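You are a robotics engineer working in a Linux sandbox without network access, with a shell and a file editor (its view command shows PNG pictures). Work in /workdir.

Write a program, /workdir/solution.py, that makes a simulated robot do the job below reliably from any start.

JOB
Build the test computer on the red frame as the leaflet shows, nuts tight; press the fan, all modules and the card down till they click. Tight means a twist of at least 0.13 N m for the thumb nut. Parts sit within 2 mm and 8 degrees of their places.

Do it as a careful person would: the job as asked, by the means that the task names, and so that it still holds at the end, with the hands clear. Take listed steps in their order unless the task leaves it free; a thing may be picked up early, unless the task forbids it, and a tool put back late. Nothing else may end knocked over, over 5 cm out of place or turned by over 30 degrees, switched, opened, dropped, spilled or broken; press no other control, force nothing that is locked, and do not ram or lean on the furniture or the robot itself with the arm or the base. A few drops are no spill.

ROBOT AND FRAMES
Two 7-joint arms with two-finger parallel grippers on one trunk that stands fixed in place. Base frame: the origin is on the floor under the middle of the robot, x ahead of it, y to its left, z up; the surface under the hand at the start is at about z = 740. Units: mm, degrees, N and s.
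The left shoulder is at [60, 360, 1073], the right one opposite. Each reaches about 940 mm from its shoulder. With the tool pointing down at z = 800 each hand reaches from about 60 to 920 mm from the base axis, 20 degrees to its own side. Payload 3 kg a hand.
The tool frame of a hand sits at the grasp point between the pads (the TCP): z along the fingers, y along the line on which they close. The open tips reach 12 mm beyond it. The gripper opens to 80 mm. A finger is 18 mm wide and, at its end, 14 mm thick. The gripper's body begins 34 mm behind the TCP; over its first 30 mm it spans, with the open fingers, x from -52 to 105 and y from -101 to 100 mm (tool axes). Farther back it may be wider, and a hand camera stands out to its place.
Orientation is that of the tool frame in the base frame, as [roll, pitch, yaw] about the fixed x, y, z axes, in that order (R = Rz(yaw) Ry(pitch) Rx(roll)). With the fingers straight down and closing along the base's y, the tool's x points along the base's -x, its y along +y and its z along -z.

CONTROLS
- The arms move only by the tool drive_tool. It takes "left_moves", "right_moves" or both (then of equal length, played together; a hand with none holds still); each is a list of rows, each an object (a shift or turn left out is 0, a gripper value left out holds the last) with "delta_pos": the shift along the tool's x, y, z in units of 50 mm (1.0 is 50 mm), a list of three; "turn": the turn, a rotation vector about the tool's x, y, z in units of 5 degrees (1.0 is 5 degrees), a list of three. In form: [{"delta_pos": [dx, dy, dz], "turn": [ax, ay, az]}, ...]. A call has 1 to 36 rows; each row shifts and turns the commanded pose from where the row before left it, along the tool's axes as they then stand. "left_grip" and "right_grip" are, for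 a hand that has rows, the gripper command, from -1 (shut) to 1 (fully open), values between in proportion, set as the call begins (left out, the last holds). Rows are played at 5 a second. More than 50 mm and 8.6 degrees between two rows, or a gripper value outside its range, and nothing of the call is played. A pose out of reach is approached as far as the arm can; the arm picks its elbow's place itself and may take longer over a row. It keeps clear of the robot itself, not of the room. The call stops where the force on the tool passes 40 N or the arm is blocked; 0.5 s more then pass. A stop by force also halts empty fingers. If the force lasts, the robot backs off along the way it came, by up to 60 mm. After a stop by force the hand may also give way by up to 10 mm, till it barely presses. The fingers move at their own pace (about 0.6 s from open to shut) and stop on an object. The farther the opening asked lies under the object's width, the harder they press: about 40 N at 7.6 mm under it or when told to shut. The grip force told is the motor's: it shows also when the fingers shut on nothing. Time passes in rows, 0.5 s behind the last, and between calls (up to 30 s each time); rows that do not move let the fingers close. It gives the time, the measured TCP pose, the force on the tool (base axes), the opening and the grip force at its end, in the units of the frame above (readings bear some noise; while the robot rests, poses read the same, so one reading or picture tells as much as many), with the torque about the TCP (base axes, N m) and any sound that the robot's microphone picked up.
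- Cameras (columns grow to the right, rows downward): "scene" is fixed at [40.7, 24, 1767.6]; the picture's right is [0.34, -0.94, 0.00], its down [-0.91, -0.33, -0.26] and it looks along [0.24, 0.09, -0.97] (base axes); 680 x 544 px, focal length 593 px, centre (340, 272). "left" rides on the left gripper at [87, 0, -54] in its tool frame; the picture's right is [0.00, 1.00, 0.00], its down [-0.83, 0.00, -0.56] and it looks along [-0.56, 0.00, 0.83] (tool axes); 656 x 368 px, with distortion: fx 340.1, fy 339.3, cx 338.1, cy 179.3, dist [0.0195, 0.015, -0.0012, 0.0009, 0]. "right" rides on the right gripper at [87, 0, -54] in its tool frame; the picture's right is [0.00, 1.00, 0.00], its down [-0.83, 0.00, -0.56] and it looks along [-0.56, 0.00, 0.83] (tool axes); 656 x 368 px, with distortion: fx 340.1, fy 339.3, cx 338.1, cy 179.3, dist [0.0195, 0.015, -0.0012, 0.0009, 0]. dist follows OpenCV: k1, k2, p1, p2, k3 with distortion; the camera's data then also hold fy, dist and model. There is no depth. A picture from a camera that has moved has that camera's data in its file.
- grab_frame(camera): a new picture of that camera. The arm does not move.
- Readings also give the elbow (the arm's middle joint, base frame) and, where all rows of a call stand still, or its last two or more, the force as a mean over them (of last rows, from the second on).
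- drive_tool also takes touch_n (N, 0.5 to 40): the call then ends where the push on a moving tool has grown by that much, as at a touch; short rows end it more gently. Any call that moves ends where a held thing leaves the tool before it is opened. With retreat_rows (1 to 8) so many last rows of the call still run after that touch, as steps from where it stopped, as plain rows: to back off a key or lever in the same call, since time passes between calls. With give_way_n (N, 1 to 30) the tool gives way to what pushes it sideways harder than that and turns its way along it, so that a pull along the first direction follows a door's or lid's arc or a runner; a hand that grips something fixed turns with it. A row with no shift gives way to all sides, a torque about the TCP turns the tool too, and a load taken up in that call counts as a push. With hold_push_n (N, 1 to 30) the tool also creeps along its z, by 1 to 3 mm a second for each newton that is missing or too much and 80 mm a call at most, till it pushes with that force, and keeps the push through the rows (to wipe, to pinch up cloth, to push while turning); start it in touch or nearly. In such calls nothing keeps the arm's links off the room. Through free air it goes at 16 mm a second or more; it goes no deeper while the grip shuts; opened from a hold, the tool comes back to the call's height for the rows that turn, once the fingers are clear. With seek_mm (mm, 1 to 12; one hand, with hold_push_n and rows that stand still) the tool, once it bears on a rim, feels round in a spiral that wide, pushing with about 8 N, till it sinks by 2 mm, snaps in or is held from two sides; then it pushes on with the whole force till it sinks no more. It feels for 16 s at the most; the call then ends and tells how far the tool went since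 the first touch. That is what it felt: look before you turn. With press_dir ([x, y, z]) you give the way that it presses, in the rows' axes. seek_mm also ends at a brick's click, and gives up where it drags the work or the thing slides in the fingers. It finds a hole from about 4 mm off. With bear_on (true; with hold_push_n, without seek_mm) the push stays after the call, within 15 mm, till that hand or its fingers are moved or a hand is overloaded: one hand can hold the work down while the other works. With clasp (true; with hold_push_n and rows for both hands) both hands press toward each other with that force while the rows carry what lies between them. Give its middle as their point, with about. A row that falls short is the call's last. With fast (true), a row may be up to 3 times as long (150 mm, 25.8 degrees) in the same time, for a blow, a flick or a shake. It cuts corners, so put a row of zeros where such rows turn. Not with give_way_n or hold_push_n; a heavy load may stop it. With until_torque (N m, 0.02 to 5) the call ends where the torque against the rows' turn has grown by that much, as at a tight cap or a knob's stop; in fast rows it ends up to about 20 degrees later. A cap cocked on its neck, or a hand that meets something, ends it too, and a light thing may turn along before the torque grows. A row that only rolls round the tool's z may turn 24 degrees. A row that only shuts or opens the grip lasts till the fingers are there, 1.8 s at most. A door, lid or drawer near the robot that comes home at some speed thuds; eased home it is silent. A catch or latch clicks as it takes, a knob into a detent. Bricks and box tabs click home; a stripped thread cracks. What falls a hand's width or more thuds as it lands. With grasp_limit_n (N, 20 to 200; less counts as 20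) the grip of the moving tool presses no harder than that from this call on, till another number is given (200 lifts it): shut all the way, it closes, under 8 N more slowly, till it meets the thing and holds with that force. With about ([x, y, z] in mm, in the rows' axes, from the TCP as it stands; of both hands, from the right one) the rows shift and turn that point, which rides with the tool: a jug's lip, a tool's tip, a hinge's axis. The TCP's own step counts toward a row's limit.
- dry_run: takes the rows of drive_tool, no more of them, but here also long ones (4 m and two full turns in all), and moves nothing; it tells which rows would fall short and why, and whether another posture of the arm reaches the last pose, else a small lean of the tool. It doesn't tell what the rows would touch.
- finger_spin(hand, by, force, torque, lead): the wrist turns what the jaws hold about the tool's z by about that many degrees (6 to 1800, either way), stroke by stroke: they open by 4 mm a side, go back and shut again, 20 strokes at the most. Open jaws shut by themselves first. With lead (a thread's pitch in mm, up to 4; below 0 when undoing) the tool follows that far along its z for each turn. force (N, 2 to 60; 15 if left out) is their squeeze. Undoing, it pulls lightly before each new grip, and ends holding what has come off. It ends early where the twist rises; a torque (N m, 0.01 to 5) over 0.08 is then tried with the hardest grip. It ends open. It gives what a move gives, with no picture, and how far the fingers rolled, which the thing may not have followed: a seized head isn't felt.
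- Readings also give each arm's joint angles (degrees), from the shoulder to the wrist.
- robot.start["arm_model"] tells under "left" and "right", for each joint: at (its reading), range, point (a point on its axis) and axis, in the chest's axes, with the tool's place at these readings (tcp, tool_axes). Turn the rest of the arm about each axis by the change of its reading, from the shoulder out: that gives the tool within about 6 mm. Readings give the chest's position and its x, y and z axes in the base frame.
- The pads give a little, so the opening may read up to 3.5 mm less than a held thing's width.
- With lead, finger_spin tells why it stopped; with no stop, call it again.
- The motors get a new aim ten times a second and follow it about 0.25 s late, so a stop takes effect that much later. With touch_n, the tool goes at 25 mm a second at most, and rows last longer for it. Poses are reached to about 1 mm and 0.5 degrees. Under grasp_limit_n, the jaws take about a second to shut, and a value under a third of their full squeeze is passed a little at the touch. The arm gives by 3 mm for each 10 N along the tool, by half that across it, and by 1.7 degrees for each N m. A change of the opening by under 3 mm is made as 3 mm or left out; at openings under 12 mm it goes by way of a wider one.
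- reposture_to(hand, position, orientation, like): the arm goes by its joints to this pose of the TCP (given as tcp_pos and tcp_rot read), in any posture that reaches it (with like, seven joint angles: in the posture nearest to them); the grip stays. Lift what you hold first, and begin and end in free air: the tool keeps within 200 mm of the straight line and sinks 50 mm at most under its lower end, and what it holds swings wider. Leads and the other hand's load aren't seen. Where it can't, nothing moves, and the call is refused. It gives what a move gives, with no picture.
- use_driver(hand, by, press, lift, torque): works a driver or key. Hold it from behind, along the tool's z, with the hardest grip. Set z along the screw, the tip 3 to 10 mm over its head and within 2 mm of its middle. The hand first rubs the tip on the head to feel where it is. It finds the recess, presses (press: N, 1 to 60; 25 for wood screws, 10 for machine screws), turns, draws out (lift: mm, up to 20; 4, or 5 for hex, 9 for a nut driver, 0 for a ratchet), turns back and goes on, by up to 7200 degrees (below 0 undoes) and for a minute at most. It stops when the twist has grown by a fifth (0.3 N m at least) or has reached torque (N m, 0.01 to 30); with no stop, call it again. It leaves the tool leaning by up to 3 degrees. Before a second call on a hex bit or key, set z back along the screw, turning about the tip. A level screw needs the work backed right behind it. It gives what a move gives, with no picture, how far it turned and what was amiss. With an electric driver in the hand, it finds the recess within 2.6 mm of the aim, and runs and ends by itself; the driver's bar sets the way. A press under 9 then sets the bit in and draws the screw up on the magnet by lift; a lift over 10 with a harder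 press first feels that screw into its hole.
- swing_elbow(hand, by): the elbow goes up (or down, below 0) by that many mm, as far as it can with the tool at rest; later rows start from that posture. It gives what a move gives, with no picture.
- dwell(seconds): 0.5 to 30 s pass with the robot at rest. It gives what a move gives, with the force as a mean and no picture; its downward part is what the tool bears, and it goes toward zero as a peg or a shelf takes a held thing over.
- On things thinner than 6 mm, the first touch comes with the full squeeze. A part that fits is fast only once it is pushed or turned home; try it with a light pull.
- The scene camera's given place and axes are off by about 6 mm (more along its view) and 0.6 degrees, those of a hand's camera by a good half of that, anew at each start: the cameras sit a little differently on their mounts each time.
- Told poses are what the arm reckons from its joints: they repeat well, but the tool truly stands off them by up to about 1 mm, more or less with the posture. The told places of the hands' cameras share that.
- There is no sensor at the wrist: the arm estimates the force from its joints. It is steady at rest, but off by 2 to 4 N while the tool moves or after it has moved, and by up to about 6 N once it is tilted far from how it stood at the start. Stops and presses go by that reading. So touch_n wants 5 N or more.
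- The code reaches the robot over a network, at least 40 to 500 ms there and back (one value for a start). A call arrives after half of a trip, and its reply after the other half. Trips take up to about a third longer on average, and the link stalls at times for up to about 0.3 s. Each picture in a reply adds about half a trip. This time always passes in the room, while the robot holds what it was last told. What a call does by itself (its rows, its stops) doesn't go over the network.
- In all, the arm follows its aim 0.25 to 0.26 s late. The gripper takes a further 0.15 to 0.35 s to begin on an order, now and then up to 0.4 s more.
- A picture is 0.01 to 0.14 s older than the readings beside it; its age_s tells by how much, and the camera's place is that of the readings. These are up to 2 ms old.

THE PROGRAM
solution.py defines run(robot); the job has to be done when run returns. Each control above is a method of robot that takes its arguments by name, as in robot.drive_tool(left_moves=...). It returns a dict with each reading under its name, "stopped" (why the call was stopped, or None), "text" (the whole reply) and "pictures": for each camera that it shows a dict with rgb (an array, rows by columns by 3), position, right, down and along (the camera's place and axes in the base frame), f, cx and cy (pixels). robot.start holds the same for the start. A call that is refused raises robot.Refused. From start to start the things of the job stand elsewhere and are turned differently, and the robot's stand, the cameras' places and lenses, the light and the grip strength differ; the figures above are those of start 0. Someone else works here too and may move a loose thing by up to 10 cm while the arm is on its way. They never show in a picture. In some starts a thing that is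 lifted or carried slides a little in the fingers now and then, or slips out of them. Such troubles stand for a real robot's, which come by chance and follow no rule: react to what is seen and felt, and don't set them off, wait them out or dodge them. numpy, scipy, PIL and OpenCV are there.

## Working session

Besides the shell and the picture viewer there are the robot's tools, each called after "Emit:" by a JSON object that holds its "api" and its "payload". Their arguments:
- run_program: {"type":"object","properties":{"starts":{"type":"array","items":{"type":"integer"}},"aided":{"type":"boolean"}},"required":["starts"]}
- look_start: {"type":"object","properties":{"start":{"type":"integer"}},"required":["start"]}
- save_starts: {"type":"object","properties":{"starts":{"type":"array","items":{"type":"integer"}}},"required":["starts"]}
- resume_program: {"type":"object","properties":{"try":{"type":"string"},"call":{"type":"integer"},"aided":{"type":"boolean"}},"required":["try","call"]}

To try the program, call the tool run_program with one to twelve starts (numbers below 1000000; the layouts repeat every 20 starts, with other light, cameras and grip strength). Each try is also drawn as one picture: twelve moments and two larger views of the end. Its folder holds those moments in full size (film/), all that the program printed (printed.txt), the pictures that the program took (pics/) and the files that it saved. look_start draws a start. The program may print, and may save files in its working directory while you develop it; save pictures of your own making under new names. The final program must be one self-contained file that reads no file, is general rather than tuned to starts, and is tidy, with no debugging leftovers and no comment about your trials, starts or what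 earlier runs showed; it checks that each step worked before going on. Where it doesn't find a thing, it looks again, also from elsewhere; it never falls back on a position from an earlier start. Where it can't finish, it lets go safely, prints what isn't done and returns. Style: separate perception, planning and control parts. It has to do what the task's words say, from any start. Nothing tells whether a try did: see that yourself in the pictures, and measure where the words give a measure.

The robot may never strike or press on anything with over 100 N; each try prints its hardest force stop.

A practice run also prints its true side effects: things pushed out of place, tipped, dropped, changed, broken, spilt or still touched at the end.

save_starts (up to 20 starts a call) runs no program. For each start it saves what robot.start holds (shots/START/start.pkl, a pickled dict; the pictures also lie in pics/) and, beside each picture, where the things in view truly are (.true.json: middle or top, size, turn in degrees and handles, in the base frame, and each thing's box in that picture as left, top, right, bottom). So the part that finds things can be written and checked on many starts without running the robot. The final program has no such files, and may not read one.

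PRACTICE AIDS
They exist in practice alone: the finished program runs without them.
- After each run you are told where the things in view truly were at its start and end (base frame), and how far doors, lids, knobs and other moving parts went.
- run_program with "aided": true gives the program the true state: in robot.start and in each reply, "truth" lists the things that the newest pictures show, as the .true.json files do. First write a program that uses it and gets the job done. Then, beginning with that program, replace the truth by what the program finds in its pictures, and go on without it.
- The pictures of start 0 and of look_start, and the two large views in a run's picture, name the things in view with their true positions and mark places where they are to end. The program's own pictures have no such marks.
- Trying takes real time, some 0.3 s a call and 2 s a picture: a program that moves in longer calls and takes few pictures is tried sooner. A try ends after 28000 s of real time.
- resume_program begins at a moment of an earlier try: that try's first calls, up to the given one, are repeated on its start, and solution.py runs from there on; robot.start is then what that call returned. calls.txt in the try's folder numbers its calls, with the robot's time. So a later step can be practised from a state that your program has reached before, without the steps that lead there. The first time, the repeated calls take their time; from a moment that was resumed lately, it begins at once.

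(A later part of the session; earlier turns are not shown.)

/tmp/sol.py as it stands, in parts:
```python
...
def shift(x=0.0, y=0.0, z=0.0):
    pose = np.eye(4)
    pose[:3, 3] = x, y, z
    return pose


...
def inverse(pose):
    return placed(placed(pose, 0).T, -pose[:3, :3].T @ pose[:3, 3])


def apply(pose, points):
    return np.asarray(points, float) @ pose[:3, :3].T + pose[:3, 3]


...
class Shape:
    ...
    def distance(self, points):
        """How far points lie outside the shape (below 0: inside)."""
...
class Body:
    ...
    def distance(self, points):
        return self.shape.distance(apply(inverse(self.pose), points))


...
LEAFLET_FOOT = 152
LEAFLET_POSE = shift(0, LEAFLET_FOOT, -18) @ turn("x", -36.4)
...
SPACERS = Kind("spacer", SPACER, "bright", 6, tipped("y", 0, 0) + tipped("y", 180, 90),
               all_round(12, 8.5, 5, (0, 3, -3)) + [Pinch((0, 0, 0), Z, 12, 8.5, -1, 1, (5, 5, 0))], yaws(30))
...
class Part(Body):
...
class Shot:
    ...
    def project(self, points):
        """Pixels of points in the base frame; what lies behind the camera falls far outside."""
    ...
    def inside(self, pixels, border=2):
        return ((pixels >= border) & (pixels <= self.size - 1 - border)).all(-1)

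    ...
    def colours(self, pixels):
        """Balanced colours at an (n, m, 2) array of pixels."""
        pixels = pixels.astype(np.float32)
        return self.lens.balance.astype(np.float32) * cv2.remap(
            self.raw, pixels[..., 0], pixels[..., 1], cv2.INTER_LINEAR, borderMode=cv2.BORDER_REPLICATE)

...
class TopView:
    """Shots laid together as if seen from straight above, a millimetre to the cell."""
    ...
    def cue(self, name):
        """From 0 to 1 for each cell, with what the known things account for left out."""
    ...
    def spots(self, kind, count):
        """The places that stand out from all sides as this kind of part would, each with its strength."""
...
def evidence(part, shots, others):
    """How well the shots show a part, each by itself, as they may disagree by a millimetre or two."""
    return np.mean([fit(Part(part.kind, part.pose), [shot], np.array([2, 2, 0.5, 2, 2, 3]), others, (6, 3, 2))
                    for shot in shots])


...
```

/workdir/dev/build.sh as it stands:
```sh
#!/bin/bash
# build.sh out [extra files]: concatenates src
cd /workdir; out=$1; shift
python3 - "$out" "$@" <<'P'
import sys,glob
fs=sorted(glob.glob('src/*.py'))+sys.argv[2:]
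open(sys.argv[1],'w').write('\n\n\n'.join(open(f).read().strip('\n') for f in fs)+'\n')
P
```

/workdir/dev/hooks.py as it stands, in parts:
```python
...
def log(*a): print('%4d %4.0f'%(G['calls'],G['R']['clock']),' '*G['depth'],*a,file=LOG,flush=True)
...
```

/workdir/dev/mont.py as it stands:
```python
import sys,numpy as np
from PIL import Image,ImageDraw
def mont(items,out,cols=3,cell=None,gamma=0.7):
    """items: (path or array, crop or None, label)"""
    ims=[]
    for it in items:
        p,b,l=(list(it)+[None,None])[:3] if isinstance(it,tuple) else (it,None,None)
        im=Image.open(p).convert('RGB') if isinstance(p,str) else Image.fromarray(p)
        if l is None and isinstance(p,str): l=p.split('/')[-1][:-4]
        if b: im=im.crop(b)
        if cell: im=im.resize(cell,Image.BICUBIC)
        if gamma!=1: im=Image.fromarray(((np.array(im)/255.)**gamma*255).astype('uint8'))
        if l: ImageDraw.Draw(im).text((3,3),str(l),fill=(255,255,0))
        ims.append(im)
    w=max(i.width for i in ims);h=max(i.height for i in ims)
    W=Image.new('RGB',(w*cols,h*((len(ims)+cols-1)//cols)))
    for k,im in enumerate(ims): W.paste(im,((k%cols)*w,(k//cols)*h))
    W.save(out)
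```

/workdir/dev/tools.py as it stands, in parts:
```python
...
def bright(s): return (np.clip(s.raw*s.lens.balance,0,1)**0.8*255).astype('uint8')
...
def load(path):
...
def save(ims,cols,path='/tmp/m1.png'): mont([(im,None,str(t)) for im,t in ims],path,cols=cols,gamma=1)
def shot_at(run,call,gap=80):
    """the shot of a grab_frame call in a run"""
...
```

```bash
cd /workdir; cat > dev/t_a.py <<'E'
from tools import *
ims=[]
for run,pt,lo,hi in (('055_start414',(636,-2,746),94,130),('055_start416',(226,272,746),93,125)):
    d=glob.glob('/workdir/runs/'+run)[0]
    grabs=[int(l.split()[0]) for l in open(d+'/calls.txt') if l.strip().endswith('grab_frame')]
    n=0
    for g in grabs:
        if lo<=g<=hi and n<6:
            s=shot_at(run,g);p=s.project(np.array([pt],float))
            if s.inside(p,3)[0]:
                im=bright(s).copy();cv2.circle(im,tuple(int(v) for v in p[0]),22,(255,0,255),1);ims.append((im,f'{run} {g}'));n+=1
    while n%3: ims.append((np.zeros_like(ims[0][0]),''));n+=1
save(ims,3)
E
dev/py dev/t_a.py
```

```text
(no output)
```

View /tmp/m1.png

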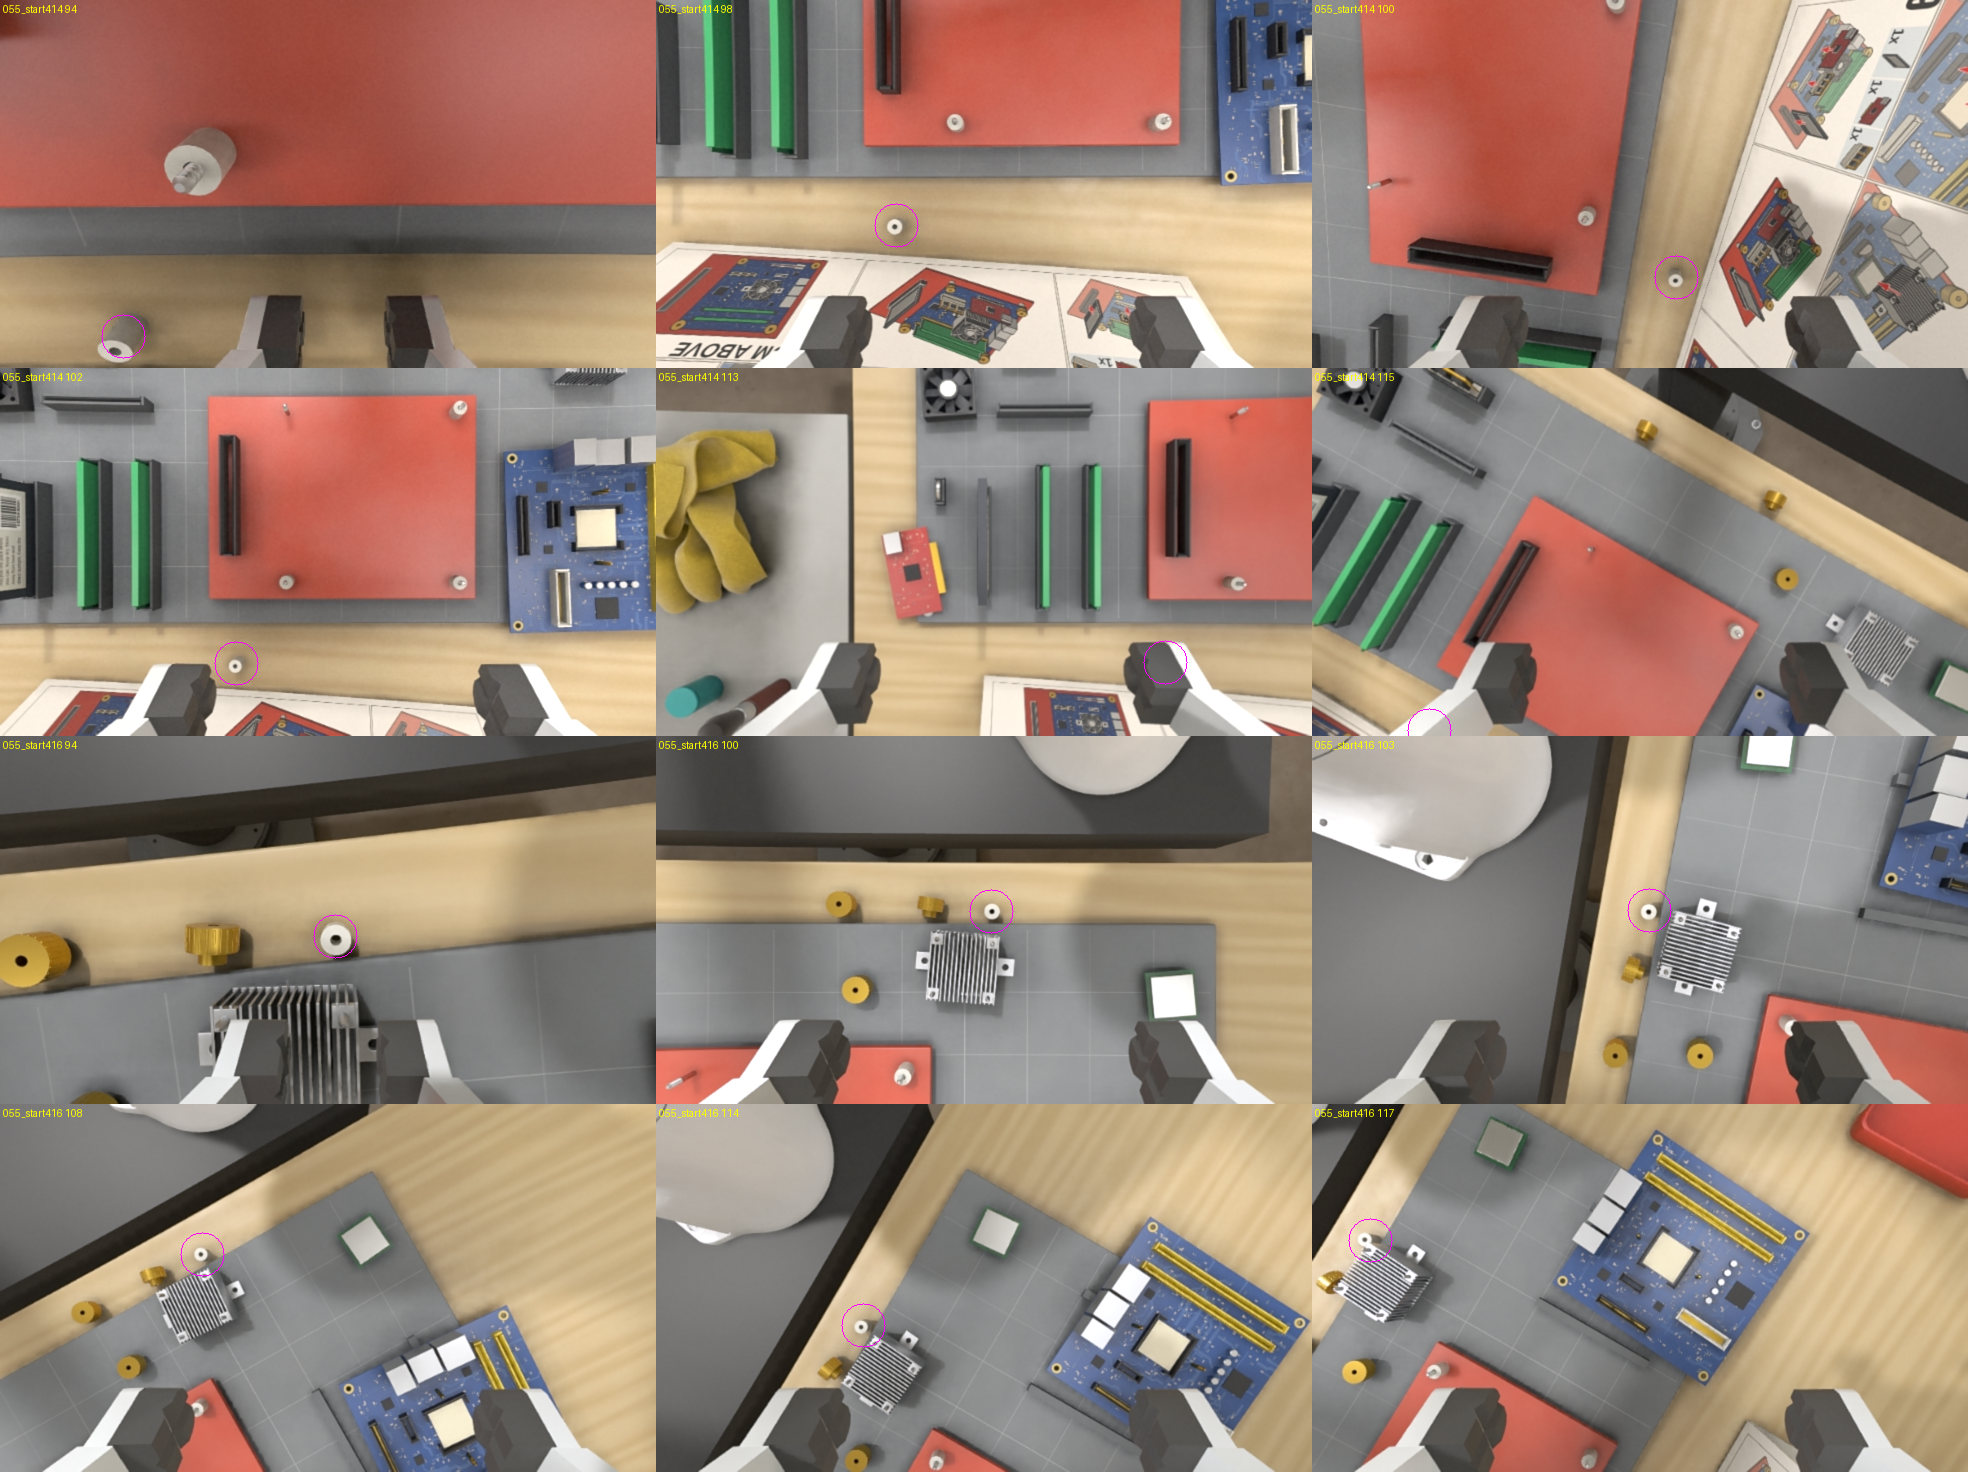

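```bash
cd /workdir; cat src/38_tracking.py
```

```text
# ----------------------------------------------------------------------------
# Perception, fourth part: following things from near by
# ----------------------------------------------------------------------------

def seen_in(shot, body, others):
    trace = Trace(shot, body, [*others, *shot.riders])
    trace.search(2)
    return agreement([trace])


def spun_like(part, pose):
    """The pose of a round part or of the cell, turned about its axis to be as near to another pose as can be."""
    if part.kind is CELLS:
        face = part.face * (1 if part.face @ pose[:3, 1] > 0 else -1)
        top = pose[:3, 2] if part.slope < 45 and abs(face @ pose[:3, 2]) < 0.7 else Z if part.slope >= 45 else X
        return frame_from(face, top - face * (face @ top), part.middle) @ shift(z=-10)
    axis = part.pose[:3, 2] * (-1 if part.kind is SPACERS and part.pose[:3, 2] @ pose[:3, 2] < 0 else 1)
    return frame_from(pose[:3, 1], axis, part.pose[:3, 3]) if abs(axis @ pose[:3, 1]) < 0.5 else part.pose


def refit_holders(shot, scene):
    """Corrects the pose of the holders, which show better than the thin parts in them, and so that of these."""
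    standing = [(part, scene.stand_of(part)) for part in scene.loose if part.kind.thin]
    fit(scene.holders, [shot], np.array([3, 3, 0.4, 0.05, 0.05, 0.3]), scene.bodies, (14, 6, 3, 2))
    for part, stand in standing:
        if stand is not None:
            part.pose = scene.holders.pose @ stand


def relocate(part, shot, scene, anew=True):
    """Corrects a loose part's pose from a near shot and its earlier ones, and tells whether that bears it out."""
    others, start, shots = [body for body in scene.bodies if body is not part], part.pose, [shot, *part.shots[:2]]
    if Trace(shot, part, [*others, *shot.riders]).worth.sum() < 10:
        return part.score > SURE
    if scene.stand_of(part) is not None and part.kind.thin:
        refit_holders(shot, scene)
        play = 0.3 if part.kind is CELLS else 1.5
        fit(part, [shot], np.array([play, play, 0.2, 1.5, 1.5, 1.5]), others, (5, 3, 2))
    elif scene.stand_of(part) is not None:
        fit(part, shots, np.array([3, 3, 0.4, 0.3, 0.3, 3]), others, (12, 5, 3, 2))
    elif not anew:
        fit(part, shots, np.array([2, 2, 2, 4, 4, 4]), others, (5, 3, 2))
    else:
        score, guess = best_guess([part], shots, others, 10)
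        if part.kind.round or score < SURE:
            rival = best_guess(guesses_at(part.kind, part.middle, shot.eye, scene), shots, others, 10, 4)
            guess = rival[1] if rival[0] > score + 0.03 else guess
        part.pose = guess.pose
    if level(part, scene):
        fit(part, shots, np.array([2, 2, 0.2, 0.1, 0.1, 6]), others, (4, 2, 2))
        level(part, scene)
    if part.kind.round or part.kind is CELLS and scene.stand_of(part) is None:
        part.pose = spun_like(part, start)
    part.shots = shots
    doubtful = anew and part.score < SURE
    return seen_in(shot, part, others) > ((SEEN if part.kind.thin else SURE - 0.08) if doubtful else SEEN / 2)


def pinched(pose, pinch):
    """The pose, in the tool's axes, into which the closing fingers push a part."""
    point, across = apply(pose, pinch.pose[:3, 3]), pose[:3, :3] @ pinch.pose[:3, 1]
    return shift(point[0], 0, point[2]) @ aligning(across, Y * np.sign(across[1])) @ shift(*-point) @ pose


def edge_on(held):
    """Whether the hand's own camera sees only the edge of a held part."""
    return held.kind.thin and abs(held.face[1]) > 0.9


def seek_held(held, shot, gain):
    """Follows a part that has slid or swung in the fingers, where that suits a shot better by this gain.

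    A pose counts for less the farther it is from the last one, and if it leaves few of the part's edges in sight,
    as these are easily matched by chance.
    """
    start, in_sight = held.pose, Trace(shot, held, shot.riders).worth.sum() + 1
    swings = [(slide, angle) for slide in (0, 3, 6) for angle in range(-40, 41, 8) if not slide or abs(angle) < 20]
    guesses = [Part(held.kind, shift(z=6 + slide) @ turn("y", angle) @ shift(z=-6) @ start) for slide, angle in swings]
    scores = [Trace(shot, guess, shot.riders).sweep(30) - 0.002 * abs(angle) for guess, (_, angle) in zip(guesses, swings)]
    best = seen_in(shot, held, []) + gain
    for i in np.argsort(scores)[-5:]:
        score = fit(guesses[i], [shot], np.array([6, 0.3, 4, 0.5, 8, 0.5]), reaches=(30, 6, 4, 2, 2))
        score *= min(1.4 * Trace(shot, guesses[i], shot.riders).worth.sum() / in_sight, 1)
        score -= 0.003 * max(abs(difference(guesses[i].pose, start)[4]) - 8, 0)
        if score > best:
            best, held.pose = score, guesses[i].pose


def refit_held(held, shot):
    """Corrects a held part's pose by a shot, both in the tool's axes, and tells whether the shot shows it."""
    before = held.cloud
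    score = fit(held, [shot], np.array([1.2, 0.3, 0.6, 0.5, 2.5, 0.5]), reaches=(6, 3, 2))
    if not edge_on(held) and (score < 0.6 or np.abs(held.cloud - before).max() > 1):
        seek_held(held, shot, 0.05)
    return seen_in(shot, held, []) > SEEN - 0.05


def ends_show(held, shot):
    """Whether the short edges of a part that is seen edge on lie where they should; only they tell of a slide."""
    trace = Trace(shot, held, shot.riders)
    trace.search(2)
    short = np.abs(trace.normal[:, 1]) > 0.8
    return (trace.weight * np.exp(-trace.errors()[0] ** 2))[short].sum() > 0.2 * trace.worth[short].sum()


def refit_base(base, shots, scene):
    """Corrects the pose of the frame or of a part on it, and tells whether the last shot shows it."""
    start = base.pose
    if seen_in(shots[-1], base, scene.bodies) < 0.55:
        others, best = [scene.holders, *scene.loose], (0, None)
        for reaches in ((12, 5, 3, 2), (40, 16, 8, 4, 2)):
            moved = Body(base.shape, start)
            score = fit(moved, shots[-1:], np.array([12, 12, 0.2, 0.1, 0.1, 4]), others, reaches)
            best = max(best, (score, moved.pose), key=lambda entry: entry[0])
        if best[0] > seen_in(shots[-1], base, others) + 0.1:
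            base.pose, shots = best[1], shots[-1:]
            scene.move_computer(base.pose @ inverse(start), base)
    start = base.pose
    fit(base, shots, np.array([1.5, 1.5, 0.4, 0.1, 0.1, 0.7]), scene.bodies, (6, 3, 2))
    scene.move_computer(base.pose @ inverse(start), base)
    return seen_in(shots[-1], base, scene.bodies) > SEEN


def strayed(part, slides, leans=(0,), tips=(0,)):
    """Where a part may be that is not home: a thin one slides along its slot, leans across it and tips along it."""
    along = part.kind.along
    return [Part(part.kind, part.pose @ shift(*slide * along) @ turn(lean * along + tip * np.cross(Z, along)))
            for slide, lean, tip in (itertools.product(slides, leans, tips) if part.kind.thin else [(0, 0, 0)])]


def seated(part, shot, scene, tips=()):
    """The part as a shot shows it, if that is in its seat on the computer, where it may have tipped by these angles."""
    found = refit_base(scene.frame if part.kind is BOARDS else scene.landmark, [shot], scene)
    across = abs(unit(apply(inverse(part.pose), shot.eye)) @ part.kind.along) < 0.4
    guesses = strayed(part, (0, 4, -4, 9, -9, 15, -15) if across else (0,)) + strayed(part, (0,), tips=tips)
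    others = [body for body in scene.bodies if body is not part]
    scores = [fit(guess, [shot], np.array([0.8, 0.8, 2.5, 2, 2, 2]), others, (6, 4, 2)) - 0.03 * (i > 0)
              for i, guess in enumerate(guesses)]
    seen = guesses[int(np.argmax(scores))]
    off = (seen.pose - part.pose)[:3, 3]
    least = SURE - 0.08 if part.kind is SINKS else SEEN - 0.05  # the sink's fins pass for its edge
    if (found and max(scores) > least and np.linalg.norm(off[:2]) < 1.8 + len(tips) / 2 and -3.5 < off[2] < 2
            and seen.tilt < part.tilt + 7 + max(tips, default=0)):
        return seen
    return None


def take_back(part, shots, scene):
    """Counts a part that has missed its seat as loose again, where the shots show it."""
    scene.built.remove(part)
    if shots:
        score, found = best_guess(strayed(part, range(-24, 25, 6), (0, -10, 10)), shots, scene.bodies, 6, 4)
        if score > SURE - 0.05:
            scene.loose.append(found)


def take_stock(shots, scene, held, wanted=None):
    """Brings the loose parts up to date: those that the shots no longer show go, and missing ones are sought.

    A wanted kind is sought first, also in what was taken for something else with some doubt.
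    """
    for part in list(scene.loose):
        near = [shot for shot in best_shots(shots, part.middle, part.kind.spot) if shot.shows(part.cloud).mean() > 0.9]
        others = [body for body in scene.bodies if body is not part]
        if near and (part.score < SURE + 0.08 * bool(wanted) or evidence(part, near, others) < SEEN - 0.08):
            scene.loose.remove(part)
    view = TopView(shots, scene)
    for kind in sorted(KIT, key=lambda kind: kind is not wanted):
        if scene.missing(kind, held) > 0:
            scene.loose += find_parts(kind, scene.missing(kind, held), shots, view, scene)
```

```bash
cd /workdir; python3 - <<'E'
import glob,re,collections
import numpy as np
st=collections.defaultdict(lambda:[0,0,0,[]])
for f in sorted(glob.glob('runs/05[35]*/log.txt')+glob.glob('runs/04[0-9]*/log.txt')):
    kind=None;first=False
    for l in open(f):
        m=re.match(r'\s*(\d+)\s+\d+\s+(.*)',l)
        if not m: continue
        t=m.group(2)
        if t.startswith('take '): kind=t.split()[1];kind='power' if kind=='module' and 'power' in step else kind
        if t.startswith('=== step'): step=t
        if t.startswith('closed gap'): st[kind][0]+=1
        if t.startswith('held '):
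            v=np.array(re.findall(r'-?\d+\.\d*',t.split('[')[1]),float)
            if abs(v[2])>2.2 or abs(v[4])>5: st[kind][1]+=1;st[kind][3].append((f[5:8]+f.split('start')[1][:-8].rjust(4),float(v[2]),float(v[4])))
        if 'TROUBLE' in t and 'no longer in the hand' in t: st[kind][2]+=1;st[kind][3].append((f[5:8]+f.split('start')[1][:-8].rjust(4),'DROP'))
for k,v in st.items(): print(k,v[:3],str(v[3]).replace("'",'')[:600])
E
cat > dev/t_a.py <<'E'
from tools import *
run='055_start414'
i,c,sc,A_,_=load(run+'/state03')
print(sc.leaflet.shape.low[:,1]/LEAFLET_POSE[1,1]+LEAFLET_FOOT)
p=Part(SPACERS,shift(636,-2,746));print(apply(inverse(sc.mat.pose),p.middle),sc.leaflet.distance(p.cloud).min())
sc.loose=[q for q in sc.loose if q.kind is not SPACERS];sc.stray=Part(SPACERS,shift(603,79,746))
S=[shot_at(run,c) for c in (98,100)];V=TopView(S,sc)
for pt,s in V.spots(SPACERS,10): print(pt,s)
print(evidence(p,S,sc.bodies))
c=V.cue('bright');save([((V.colours.clip(0,1)*255).astype('uint8')[::-1],'top'),((c[::-1,:,None].repeat(3,2)*255).astype('uint8'),'cue')],2)
E
dev/py dev/t_a.py
```

```text
spacer [218, 4, 2] [(041 200, -1.0, -32.1), (042 200, 0.8, -25.1), (042 209, 0.5, 23.5), (042 209, -2.4, -22.5), (044 210, DROP), (055 410, DROP)]
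board [50, 2, 5] [(044 210, DROP), (044 210, DROP), (044 210, DROP), (044 214, DROP), (044 214, DROP), (053 300, 3.4, 2.0), (053 301, 3.4, 2.2)]
module [64, 0, 5] [(053 304, DROP), (053 304, DROP), (055 410, DROP), (055 415, DROP), (055 418, DROP)]
card [75, 1, 1] [(053 304, DROP), (055 402, -5.9, 11.7)]
processor [59, 5, 2] [(041 205, 0.7, 13.3), (044 225, DROP), (053 303, -2.3, 10.2), (053 303, 3.4, -2.1), (053 305, DROP), (055 413, 3.7, -6.2), (055 415, 0.7, 8.3)]
nut [166, 1, 4] [(044 214, DROP), (053 301, DROP), (053 304, DROP), (055 404, DROP), (055 419, 2.8, 0.3)]
cell [35, 0, 0] []
sink [33, 6, 0] [(044 217, -12.7, -44.4), (053 303, 0.7, -10.7), (053 304, 1.2, -20.7), (053 304, 0.8, -8.6), (053 304, -7.0, -28.0), (053 304, -7.4, -4.4)]
fan [31, 1, 1] [(053 317, DROP), (055 418, 5.9, 0.4)]
drive [25, 0, 0] []
power [25, 0, 0] []
[208. 211. 180. 172. 180. 181. 177. 174. 169. 165. 163. 171.]
[130.16 159.73 -11.71] 6.827265252799549
[552.26  48.15 755.71] 1.0
[552.24 213.15 755.71] 0.93462557
[589.23 311.16 755.71] 0.6708344
[545.23 309.15 755.71] 0.5471274
[ 614.29 -177.84  755.7 ] 0.45358792
[622.23 310.16 755.71] 0.44682476
[ 609.28 -158.84  755.71] 0.38126087
[588.28 -89.84 755.71] 0.3207099
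[588.28 -97.84 755.71] 0.31563568
[666.26  40.17 755.71] 0.29634777
0.7748121976635516
```

View /tmp/m1.png

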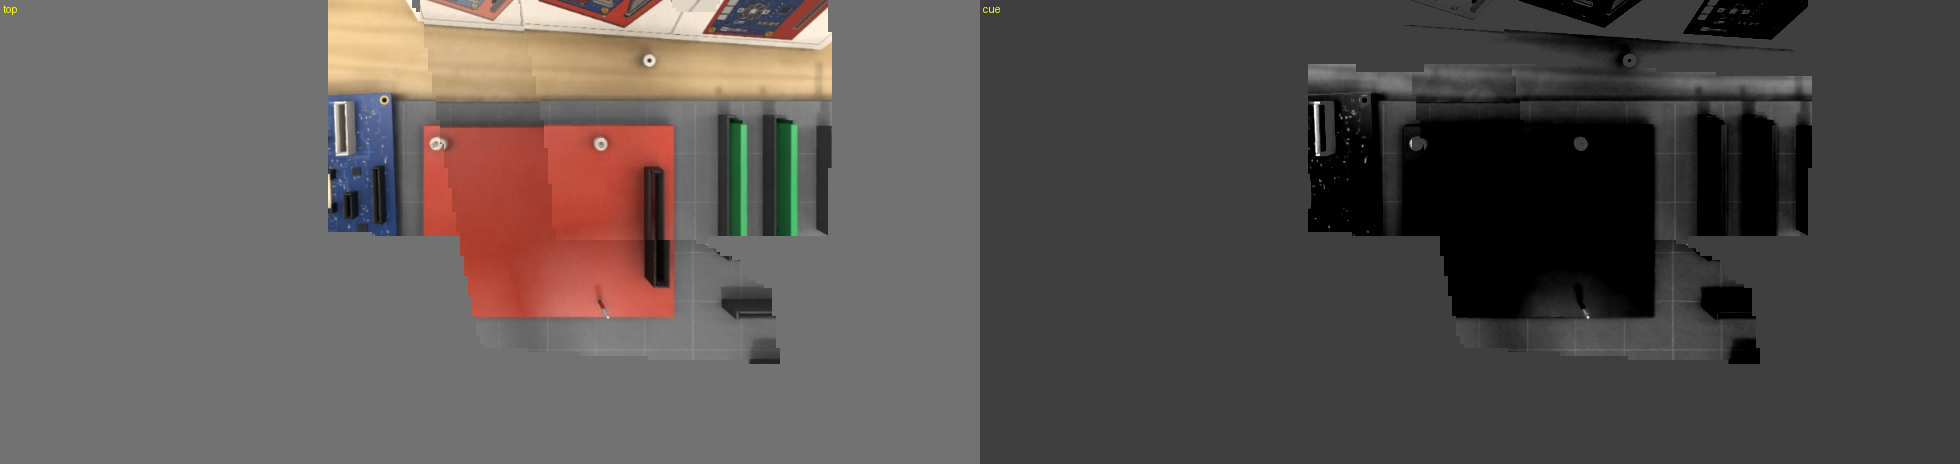

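```bash
cd /workdir; which gcc cc g++ clang tcc; python3 -c "import numba" 2>&1 | tail -1; cat src/55_planning.py src/60_arm.py
```

```text
ModuleNotFoundError: No module named 'numba'
# ----------------------------------------------------------------------------
# Planning, second part: room for the hand, and ways through the air
# ----------------------------------------------------------------------------

CARRYING_HEIGHT = FRAME_TOP + 110  # of the lowest point of the hand and its load
HOVER = 50.0


def room(points, obstacles, enough=16.0):
    """The least distance from the points to the obstacles, or enough if there is more."""
    middle = points.mean(0)
    reach = np.sqrt(((points - middle) ** 2).sum(1).max())
    for body in obstacles:
        low, high = body.shape.bounds + [[-enough], [enough]]
        inward = inverse(body.pose)
        if np.linalg.norm(np.clip(apply(inward, middle), low, high) - apply(inward, middle)) < reach:
            local = apply(inward, points)
            for axis in (2, 1, 0):
                local = local[(local[:, axis] > low[axis]) & (local[:, axis] < high[axis])]
            if len(local):
                enough = min(enough, body.shape.distance(local).min())
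    return enough


def hand_room(tool, gap, obstacles):
    """The room that a hand has, with twice as much asked for the palm as for the fingers."""
    return min(room(apply(tool, finger_cloud(round(gap))), obstacles), room(apply(tool, PALM_CLOUD), obstacles) / 2)


def hand_bodies(tool, gap):
    return [Body(PALM, tool), Body(fingers(round(gap)), tool)]


def lean_of(tool):
    return angle_between(tool[:3, 2], -UP)


def aimed(arm, target, distance, pitch, yaw):
    """The tool pose with this pitch and yaw in which an arm's camera looks at a target."""
    tool = turn("z", yaw) @ turn("y", pitch) @ DOWN
    camera = tool @ arm.mount
    return placed(tool, target - camera[:3, 2] * distance - camera[:3, 3])


class Navigator:
    """Knows where the arms can go."""

    def __init__(self, scene, arms):
        self.scene, self.arms, self.strains = scene, arms, {}
        self.columns = [Body(COLUMN, shift(*arm.kinematics.shoulder)) for arm in arms]

    def cramped(self, arm, tool):
        """Whether the hand would come too near an arm's column, or the wrist too near the other shoulder."""
        wrist = backed(tool, 160)[:3, 3]
        return (any(np.linalg.norm(wrist - other.kinematics.shoulder) < 235 for other in self.arms if other is not arm)
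                or room(apply(tool, PALM_CLOUD), self.columns, 1) < -5)

    def strain(self, arm, tool):
        """From 0 for an easy pose of the arm to infinity for one out of reach."""
        if any(np.linalg.norm(difference(tool, pose) * (1, 1, 0.4, 2, 2, 1)) < 30 for pose in arm.barred):
            return np.inf
        key = arm.side, np.round(tool, 2).tobytes()
        if key not in self.strains:
            ease = arm.kinematics.posture(tool)[1]
            far = max(np.linalg.norm((tool[:3, 3] - arm.kinematics.shoulder)[:2]) - 620, 0) / 120
            across = max(max(340 - np.linalg.norm((tool[:3, 3] - other.kinematics.shoulder)[:2]), 0) / 12
                         for other in self.arms if other is not arm)
            cost = max(16 - ease, 0) * 0.25 + far + across
            self.strains[key] = np.inf if ease < 5 or self.cramped(arm, tool) else cost
        return self.strains[key]

    def viewpoint(self, arm, target, distance, pitch=34, yaw=0):
        """A tool pose from which the hand's camera looks at a target, as near to that pitch and yaw as can be."""
        changes = itertools.product(range(-40, 41, 10), range(-180, 180, 15))
        obstacles = self.scene.obstacles() + ([Body(SURROUNDINGS, self.scene.mat.pose)] if self.scene.mat else [])
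        for lean, twist in sorted(changes, key=lambda change: 2 * abs(change[0]) + abs(change[1])):
            tool = aimed(arm, target, distance, pitch + lean, yaw + twist)
            if self.strain(arm, tool) < 3 and room(self.load(arm, tool), obstacles) > 15:
                return tool
        return None

    @staticmethod
    def load(arm, tool):
        """Points of the hand and of what it holds."""
        clouds = [finger_cloud(round(arm.gap)), PALM_CLOUD] + ([arm.held.cloud] if arm.held else [])
        return apply(tool, np.concatenate(clouds))

    def free(self, arm, tools, least):
        obstacles = self.scene.obstacles()
        obstacles += [body for other in self.arms if other is not arm for body in hand_bodies(other.pose, other.gap)]
        return all(room(self.load(arm, tool), obstacles) > least for tool in tools)

    def clear(self, arm, start, goal):
        """Whether the straight way between two poses is free."""
        return self.free(arm, poses_between(start, goal, int(np.linalg.norm(difference(goal, start)) / 20) + 1)[1:], 6)

    def straight(self, arm, goal):
        """Whether a pose is near enough to be gone to in a straight line."""
        angles = arm.kinematics.posture(goal)[0]
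        return angles is not None and np.abs(angles - arm.angles).max() < 30 and self.clear(arm, arm.pose, goal)

    def perch(self, arm, tool):
        """An easy pose at the carrying height, from which the way down to this one is straight and free."""
        height = max(CARRYING_HEIGHT - self.load(arm, tool)[:, 2].min(), 0)
        ways = [unit((tool[:3, 3] - other.kinematics.shoulder) * (1, 1, 0)) for other in self.arms]
        above = raised(tool, height)
        if self.strain(arm, above) < 1:
            return above
        options = [(out, shift(*out * way) @ above) for out in (0, 25, -25, 50, -50, 80, -80) for way in ways]
        options = [(self.strain(arm, perch) + abs(out) / 60, out, perch) for out, perch in options]
        for cost, out, perch in sorted(options, key=lambda option: option[0]):
            if cost < np.inf and (out == 0 or self.clear(arm, tool, perch)):
                return perch
        return above

    def porch(self, arm, tool):
        """A pose farther from the trunk, where the arm has more room to swing, with a straight way to this one."""
        for out in (150, 100, 50):
            porch = shift(out, 0, 30) @ tool
            if tool[0, 3] < 420 and self.strain(arm, porch) < np.inf and self.clear(arm, tool, porch):
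                return porch
        return tool

    def routes(self, arm, goal):
        """Lists of poses by which the arm's joints can swing it to a goal, the shortest first."""
        shoulder = arm.kinematics.shoulder
        stations = [shift(*shoulder) @ turn("z", bearing(point - shoulder)) @ shift(430, 0, -50) @ DOWN
                    for point in (goal[:3, 3], arm.pose[:3, 3])]
        for route in ([goal], [stations[0], goal], [stations[1], goal], [*stations[::-1], goal]):
            angles = [arm.angles] + [arm.kinematics.posture(tool)[0] for tool in route]
            if all(entry is not None for entry in angles) and self.free(arm, [
                    arm.kinematics.tool_at(between) for first, second in zip(angles, angles[1:])
                    for between in np.linspace(first, second, 16)[1:-1]], 15):
                yield route
# ----------------------------------------------------------------------------
# Control, first part: one arm with its gripper and camera, and its travels
# ----------------------------------------------------------------------------

PARKING = {"left": placed(DOWN, (330, 620, 1030)), "right": placed(DOWN, (330, -620, 1030))}
DRIFT = 0.2  # how far the tool slides away from the shoulder for each mm by which it is pressed down


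class Trouble(Exception):
    """Something did not go as planned."""


class Refusal(Trouble):
    """The robot has refused a call."""


class Astray(Trouble):
    """The frame is not where it was."""


class Lost(Trouble):
    """A part is not where it was thought to be; it should be sought round there, and round any further points."""

    def __init__(self, message, part, *points):
        super().__init__(f"the {part.kind.name} {message}")
        self.part, self.points = part, [part.middle, *points]


def rows_between(start, goal, stride):
    """Rows along the straight line from one pose to another."""
    step = difference(goal, start)
    poses = poses_between(start, goal, int(max(np.linalg.norm(step[:3]) / stride, np.linalg.norm(step[3:]) / 7)) + 1)
    moves = [inverse(a) @ b for a, b in zip(poses, poses[1:])]
    return [{"delta_pos": (move[:3, 3] / 50).tolist(), "turn": (rotation_vector(move) / 5).tolist()} for move in moves]


class Arm:
    def __init__(self, robot, side, readings):
        self.robot, self.side, self.readings = robot, side, readings
        chest = frame_from(*readings["chest axes"][1:], readings["chest position"])
        self.kinematics = Kinematics(readings["arm_model"][side], chest)
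        self.inward = 1 if side == "right" else -1  # the sense of a yaw toward the other arm
        self.lens = Lens()
        self.mount = inverse(self.pose) @ Shot(readings["pictures"][side], self.lens).told
        self.held = self.pinch = None  # the part in the fingers, posed in the tool's axes, and how it is held
        self.home = None  # where the held part can be put back
        self.parked = self.short = False  # whether it is out of the way, and whether its last rows were out of reach
        self.barred = []  # poses that it has failed to reach
        self.firm = self.examined = False  # whether the held part's pose is known, and borne out from the side
        self.clicked = False
        self.idle = np.zeros(3)  # the force that was read just before the held part touched down

    def reading(self, name):
        return np.array(self.readings[f"{self.side}_{name}"], float)

    @property
    def pose(self):
        pose = shift(*self.reading("tcp_pos"))
        pose[:3, :3] = Rotation.from_euler("xyz", self.reading("tcp_rot"), degrees=True).as_matrix()
        return pose

    @property
    def angles(self):
        return self.reading("joint angles")

    @property
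    def roll_to_middle(self):
        """The roll of the tool that brings the last joint to the middle of its range."""
        return self.kinematics.sense * ((self.kinematics.low + self.kinematics.high) / 2 - self.angles)[6]

    @property
    def gap(self):
        return float(self.reading("finger_gap"))

    @property
    def load(self):
        return (self.reading("force") - self.idle)[2]

    @property
    def grip(self):
        return Grip(self.pinch, inverse(self.held.pose), 0)

    def call(self, control, **arguments):
        try:
            reply = getattr(self.robot, control)(**arguments)
        except self.robot.Refused as refusal:
            raise Refusal(f"{control} was refused: {refusal}") from refusal
        self.readings.update(reply)
        self.clicked |= any(line.startswith("heard") and ("snap" in line or "click" in line)
                            for line in reply["text"].splitlines())
        if self.held and "left the tool" in str(reply["stopped"]):
            self.lose()
        return reply

    def lose(self):
        part, self.held, self.pinch = Part(self.held.kind, self.pose @ self.held.pose), None, None
        raise Lost("is no longer in the hand", part, self.home[:3, 3])

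    def drive(self, rows, gap=None, **options):
        """Plays rows, and tells whether nothing stopped them."""
        if gap is not None:
            options[f"{self.side}_grip"] = float(np.clip(gap / 40 - 1, -1, 1))
        for i in range(0, len(rows), 36):
            reply = self.call("drive_tool", **{f"{self.side}_moves": rows[i:i + 36]}, **options)
            self.short = "out of reach" in reply["text"]
            if reply["stopped"] or self.short:
                return False
        return True

    def rows_to(self, goal, stride=40.0):
        return rows_between(self.pose, goal, stride)

    def glide(self, goal, stride=40.0, **options):
        """Goes straight toward a pose, and tells whether nothing stopped the tool."""
        return self.drive(self.rows_to(goal, stride) + [{}], **options)

    def move(self, goal, stride=40.0, **options):
        """Goes straight to a pose through what should be free air."""
        if np.linalg.norm(difference(goal, self.pose)) < 2 and options.get("gap") is None:
            return
        for _ in range(2):
            if not self.glide(goal, stride, **options):
                break
            if np.linalg.norm(difference(goal, self.pose)) < 6:
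                return
        self.barred += [goal] * self.short
        raise Trouble(f"the {self.side} hand was stopped on its way")

    def settle(self, goal, within=0.35):
        """Corrects the pose in small steps, as the joints stick a little."""
        lever = np.radians(self.held.shape.radius if self.held else 10)
        for _ in range(8):
            error = difference(goal, self.pose)
            across = np.hypot(np.linalg.norm(error[:2]), lever * error[5])
            if across < within and abs(error[2]) < 1.0 and np.linalg.norm(error[3:]) < 0.6:
                return
            large = np.linalg.norm(error[:3]) > 1.5 or np.linalg.norm(error[3:]) > 1.0
            self.glide(nudged(self.pose, error * (1.0 if large else 0.6)))
            within += 0.04

    def touch_down(self, depth, force):
        """Goes straight down till the tool meets this force, by depth at the most."""
        self.idle = self.reading("force")
        self.drive(self.rows_to(raised(self.pose, -depth), 2.0), touch_n=force)

    def lean(self, plumb, down):
        """One small step under load, which also takes back the drift and the tilt that the load brings.

        The tool gives way to what guides a held part, unless that is a thin one, which would topple.
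        """
        error, force = 0.7 * difference(plumb, self.pose), (self.reading("force") - self.idle)[:2]
        give = 0.12 * (force - np.clip(force, -2, 2)) if self.held and not self.held.kind.thin else 0
        drift = DRIFT * down * unit((self.pose[:3, 3] - self.kinematics.shoulder)[:2]) * (self.load > 4)
        aside = np.clip(error[:2] + give, -1, 1) - drift
        return self.drive(self.rows_to(nudged(self.pose, np.r_[aside, -down, error[3:]])) + [{}, {}])

    def bear(self, force, limit):
        """Presses down ever harder toward a pose, till this force is read, a click is heard, or the tool is there."""
        for _ in range(16):
            missing = force - self.reading("force")[2]
            if self.clicked or missing < 1 or self.pose[2, 3] < limit[2, 3]:
                return
            if not self.lean(limit, np.clip(0.3 * missing, 0.8, 2.5)):
                return

    def rock(self, force, limit, ways):
        """Bears on a part while swaying to either side and back, which frees it where it jams, till it clicks."""
        self.bear(force, limit)
        for way, steps in itertools.product(ways, (3, -6, 3)):
            if self.clicked or self.pose[2, 3] < limit[2, 3]:
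                return
            row = {"delta_pos": (np.sign(steps) * 0.8 / 50 * way @ self.pose[:3, :3]).tolist()}
            self.drive([row, {}, {}] * abs(steps))
            self.bear(force, placed(limit, (*self.pose[:2, 3], limit[2, 3])))

    def relieve(self, plumb=None):
        """Comes up in small steps till the tool barely presses."""
        plumb = self.pose if plumb is None else plumb
        for _ in range(8):
            if self.load < 4.5 or not self.lean(plumb, -min(0.3 * self.load, 2.5)):
                return

    def haul(self, way, forces, length):
        """Keeps up a pull that grows from one force to another, and tells whether the tool has come this far by it."""
        start = self.pose
        for force in np.linspace(*forces, 80):
            missing = force + (self.reading("force") - self.idle) @ way
            if (self.pose - start)[:3, 3] @ way > length:
                return True
            if missing > 2.5:
                self.drive([{"delta_pos": (min(0.2 * missing, 2.5) / 50 * way @ self.pose[:3, :3]).tolist()}, {}, {}])
            else:
                self.call("dwell", seconds=8)
        return False

    def swing(self, goal):
        """Goes by the joints to a pose in free air, ending in its best posture; tells whether there was a way."""
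        try:
            reply = self.call("reposture_to", hand=self.side, position=goal[:3, 3].tolist(),
                              orientation=Rotation.from_matrix(goal[:3, :3]).as_euler("xyz", degrees=True).tolist(),
                              like=self.kinematics.posture(goal)[0].tolist())
        except Refusal:
            return False
        if reply["stopped"]:
            raise Trouble(f"the {self.side} arm was stopped in its swing")
        return True

    def trail(self, goal):
        """Goes by rows along the way of a swing, and swings as soon as that is not refused; tells whether it arrived."""
        end = self.kinematics.posture(goal)[0]
        for share in (0.25, 0.5, 1):
            count = int(share * np.abs(end - self.angles).max() / 4) + 2
            way = np.linspace(self.angles, self.angles + share * (end - self.angles), count)
            poses = [self.pose, *map(self.kinematics.tool_at, way[1:])]
            self.drive([row for a, b in zip(poses, poses[1:]) for row in rows_between(a, b, 30)] + [{}], touch_n=25)
            if self.swing(goal):
                return True
        return np.linalg.norm(difference(goal, self.pose)) < 20

    def set_gap(self, gap):
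        self.drive([{}], gap=gap)

    def let_go(self, gap):
        self.set_gap(gap)
        self.held = self.pinch = None

    def look(self):
        """A shot whose camera is tied to the TCP's reading, so that both share the arm's error."""
        shot = Shot(self.call("grab_frame", camera=self.side)["pictures"][self.side], self.lens)
        shot.tool = placed(shot.told @ inverse(self.mount), self.pose[:3, 3])
        shot.told = shot.tool @ self.mount
        shot.riders = [Body(fingers(round(self.gap)), shot.tool)]
        return shot


class Pilot:
    """Takes one hand at a time from place to place, with the other out of its way."""

    def __init__(self, navigator):
        self.navigator = navigator

    def go(self, arm, goal, gap=None):
        for other in self.navigator.arms:
            if other is not arm:
                self.park(other)
        self.travel(arm, goal, gap)

    def park(self, arm):
        if not arm.parked:
            self.travel(arm, PARKING[arm.side])
            arm.parked = True

    def travel(self, arm, goal, gap=None):
        arm.parked = False
        if not self.navigator.straight(arm, goal):
            arm.move(self.navigator.perch(arm, arm.pose))
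            perch = self.navigator.perch(arm, goal)
            if not (self.swing(arm, perch) or self.swing_outside(arm, perch) or self.trail(arm, perch)):
                arm.barred.append(goal)
                raise Trouble(f"the {arm.side} arm found no way")
        arm.move(goal, gap=gap)

    def swing(self, arm, goal):
        return any(all(arm.swing(station) for station in route) for route in self.navigator.routes(arm, goal))

    def swing_outside(self, arm, goal):
        """Where a swing near the trunk is refused, it is made farther out."""
        start, end = self.navigator.porch(arm, arm.pose), self.navigator.porch(arm, goal)
        arm.move(start)
        if not self.swing(arm, end):
            return False
        arm.move(goal)
        return True

    def trail(self, arm, goal):
        route = next(self.navigator.routes(arm, goal), None)
        return route is not None and all(arm.swing(station) or arm.trail(station) for station in route)which: no gcc in (/usr/local/sbin:/usr/local/bin:/usr/sbin:/usr/bin:/sbin:/bin)
which: no cc in (/usr/local/sbin:/usr/local/bin:/usr/sbin:/usr/bin:/sbin:/bin)
which: no g++ in (/usr/local/sbin:/usr/local/bin:/usr/sbin:/usr/bin:/sbin:/bin)
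which: no clang in (/usr/local/sbin:/usr/local/bin:/usr/sbin:/usr/bin:/sbin:/bin)
which: no tcc in (/usr/local/sbin:/usr/local/bin:/usr/sbin:/usr/bin:/sbin:/bin)
```

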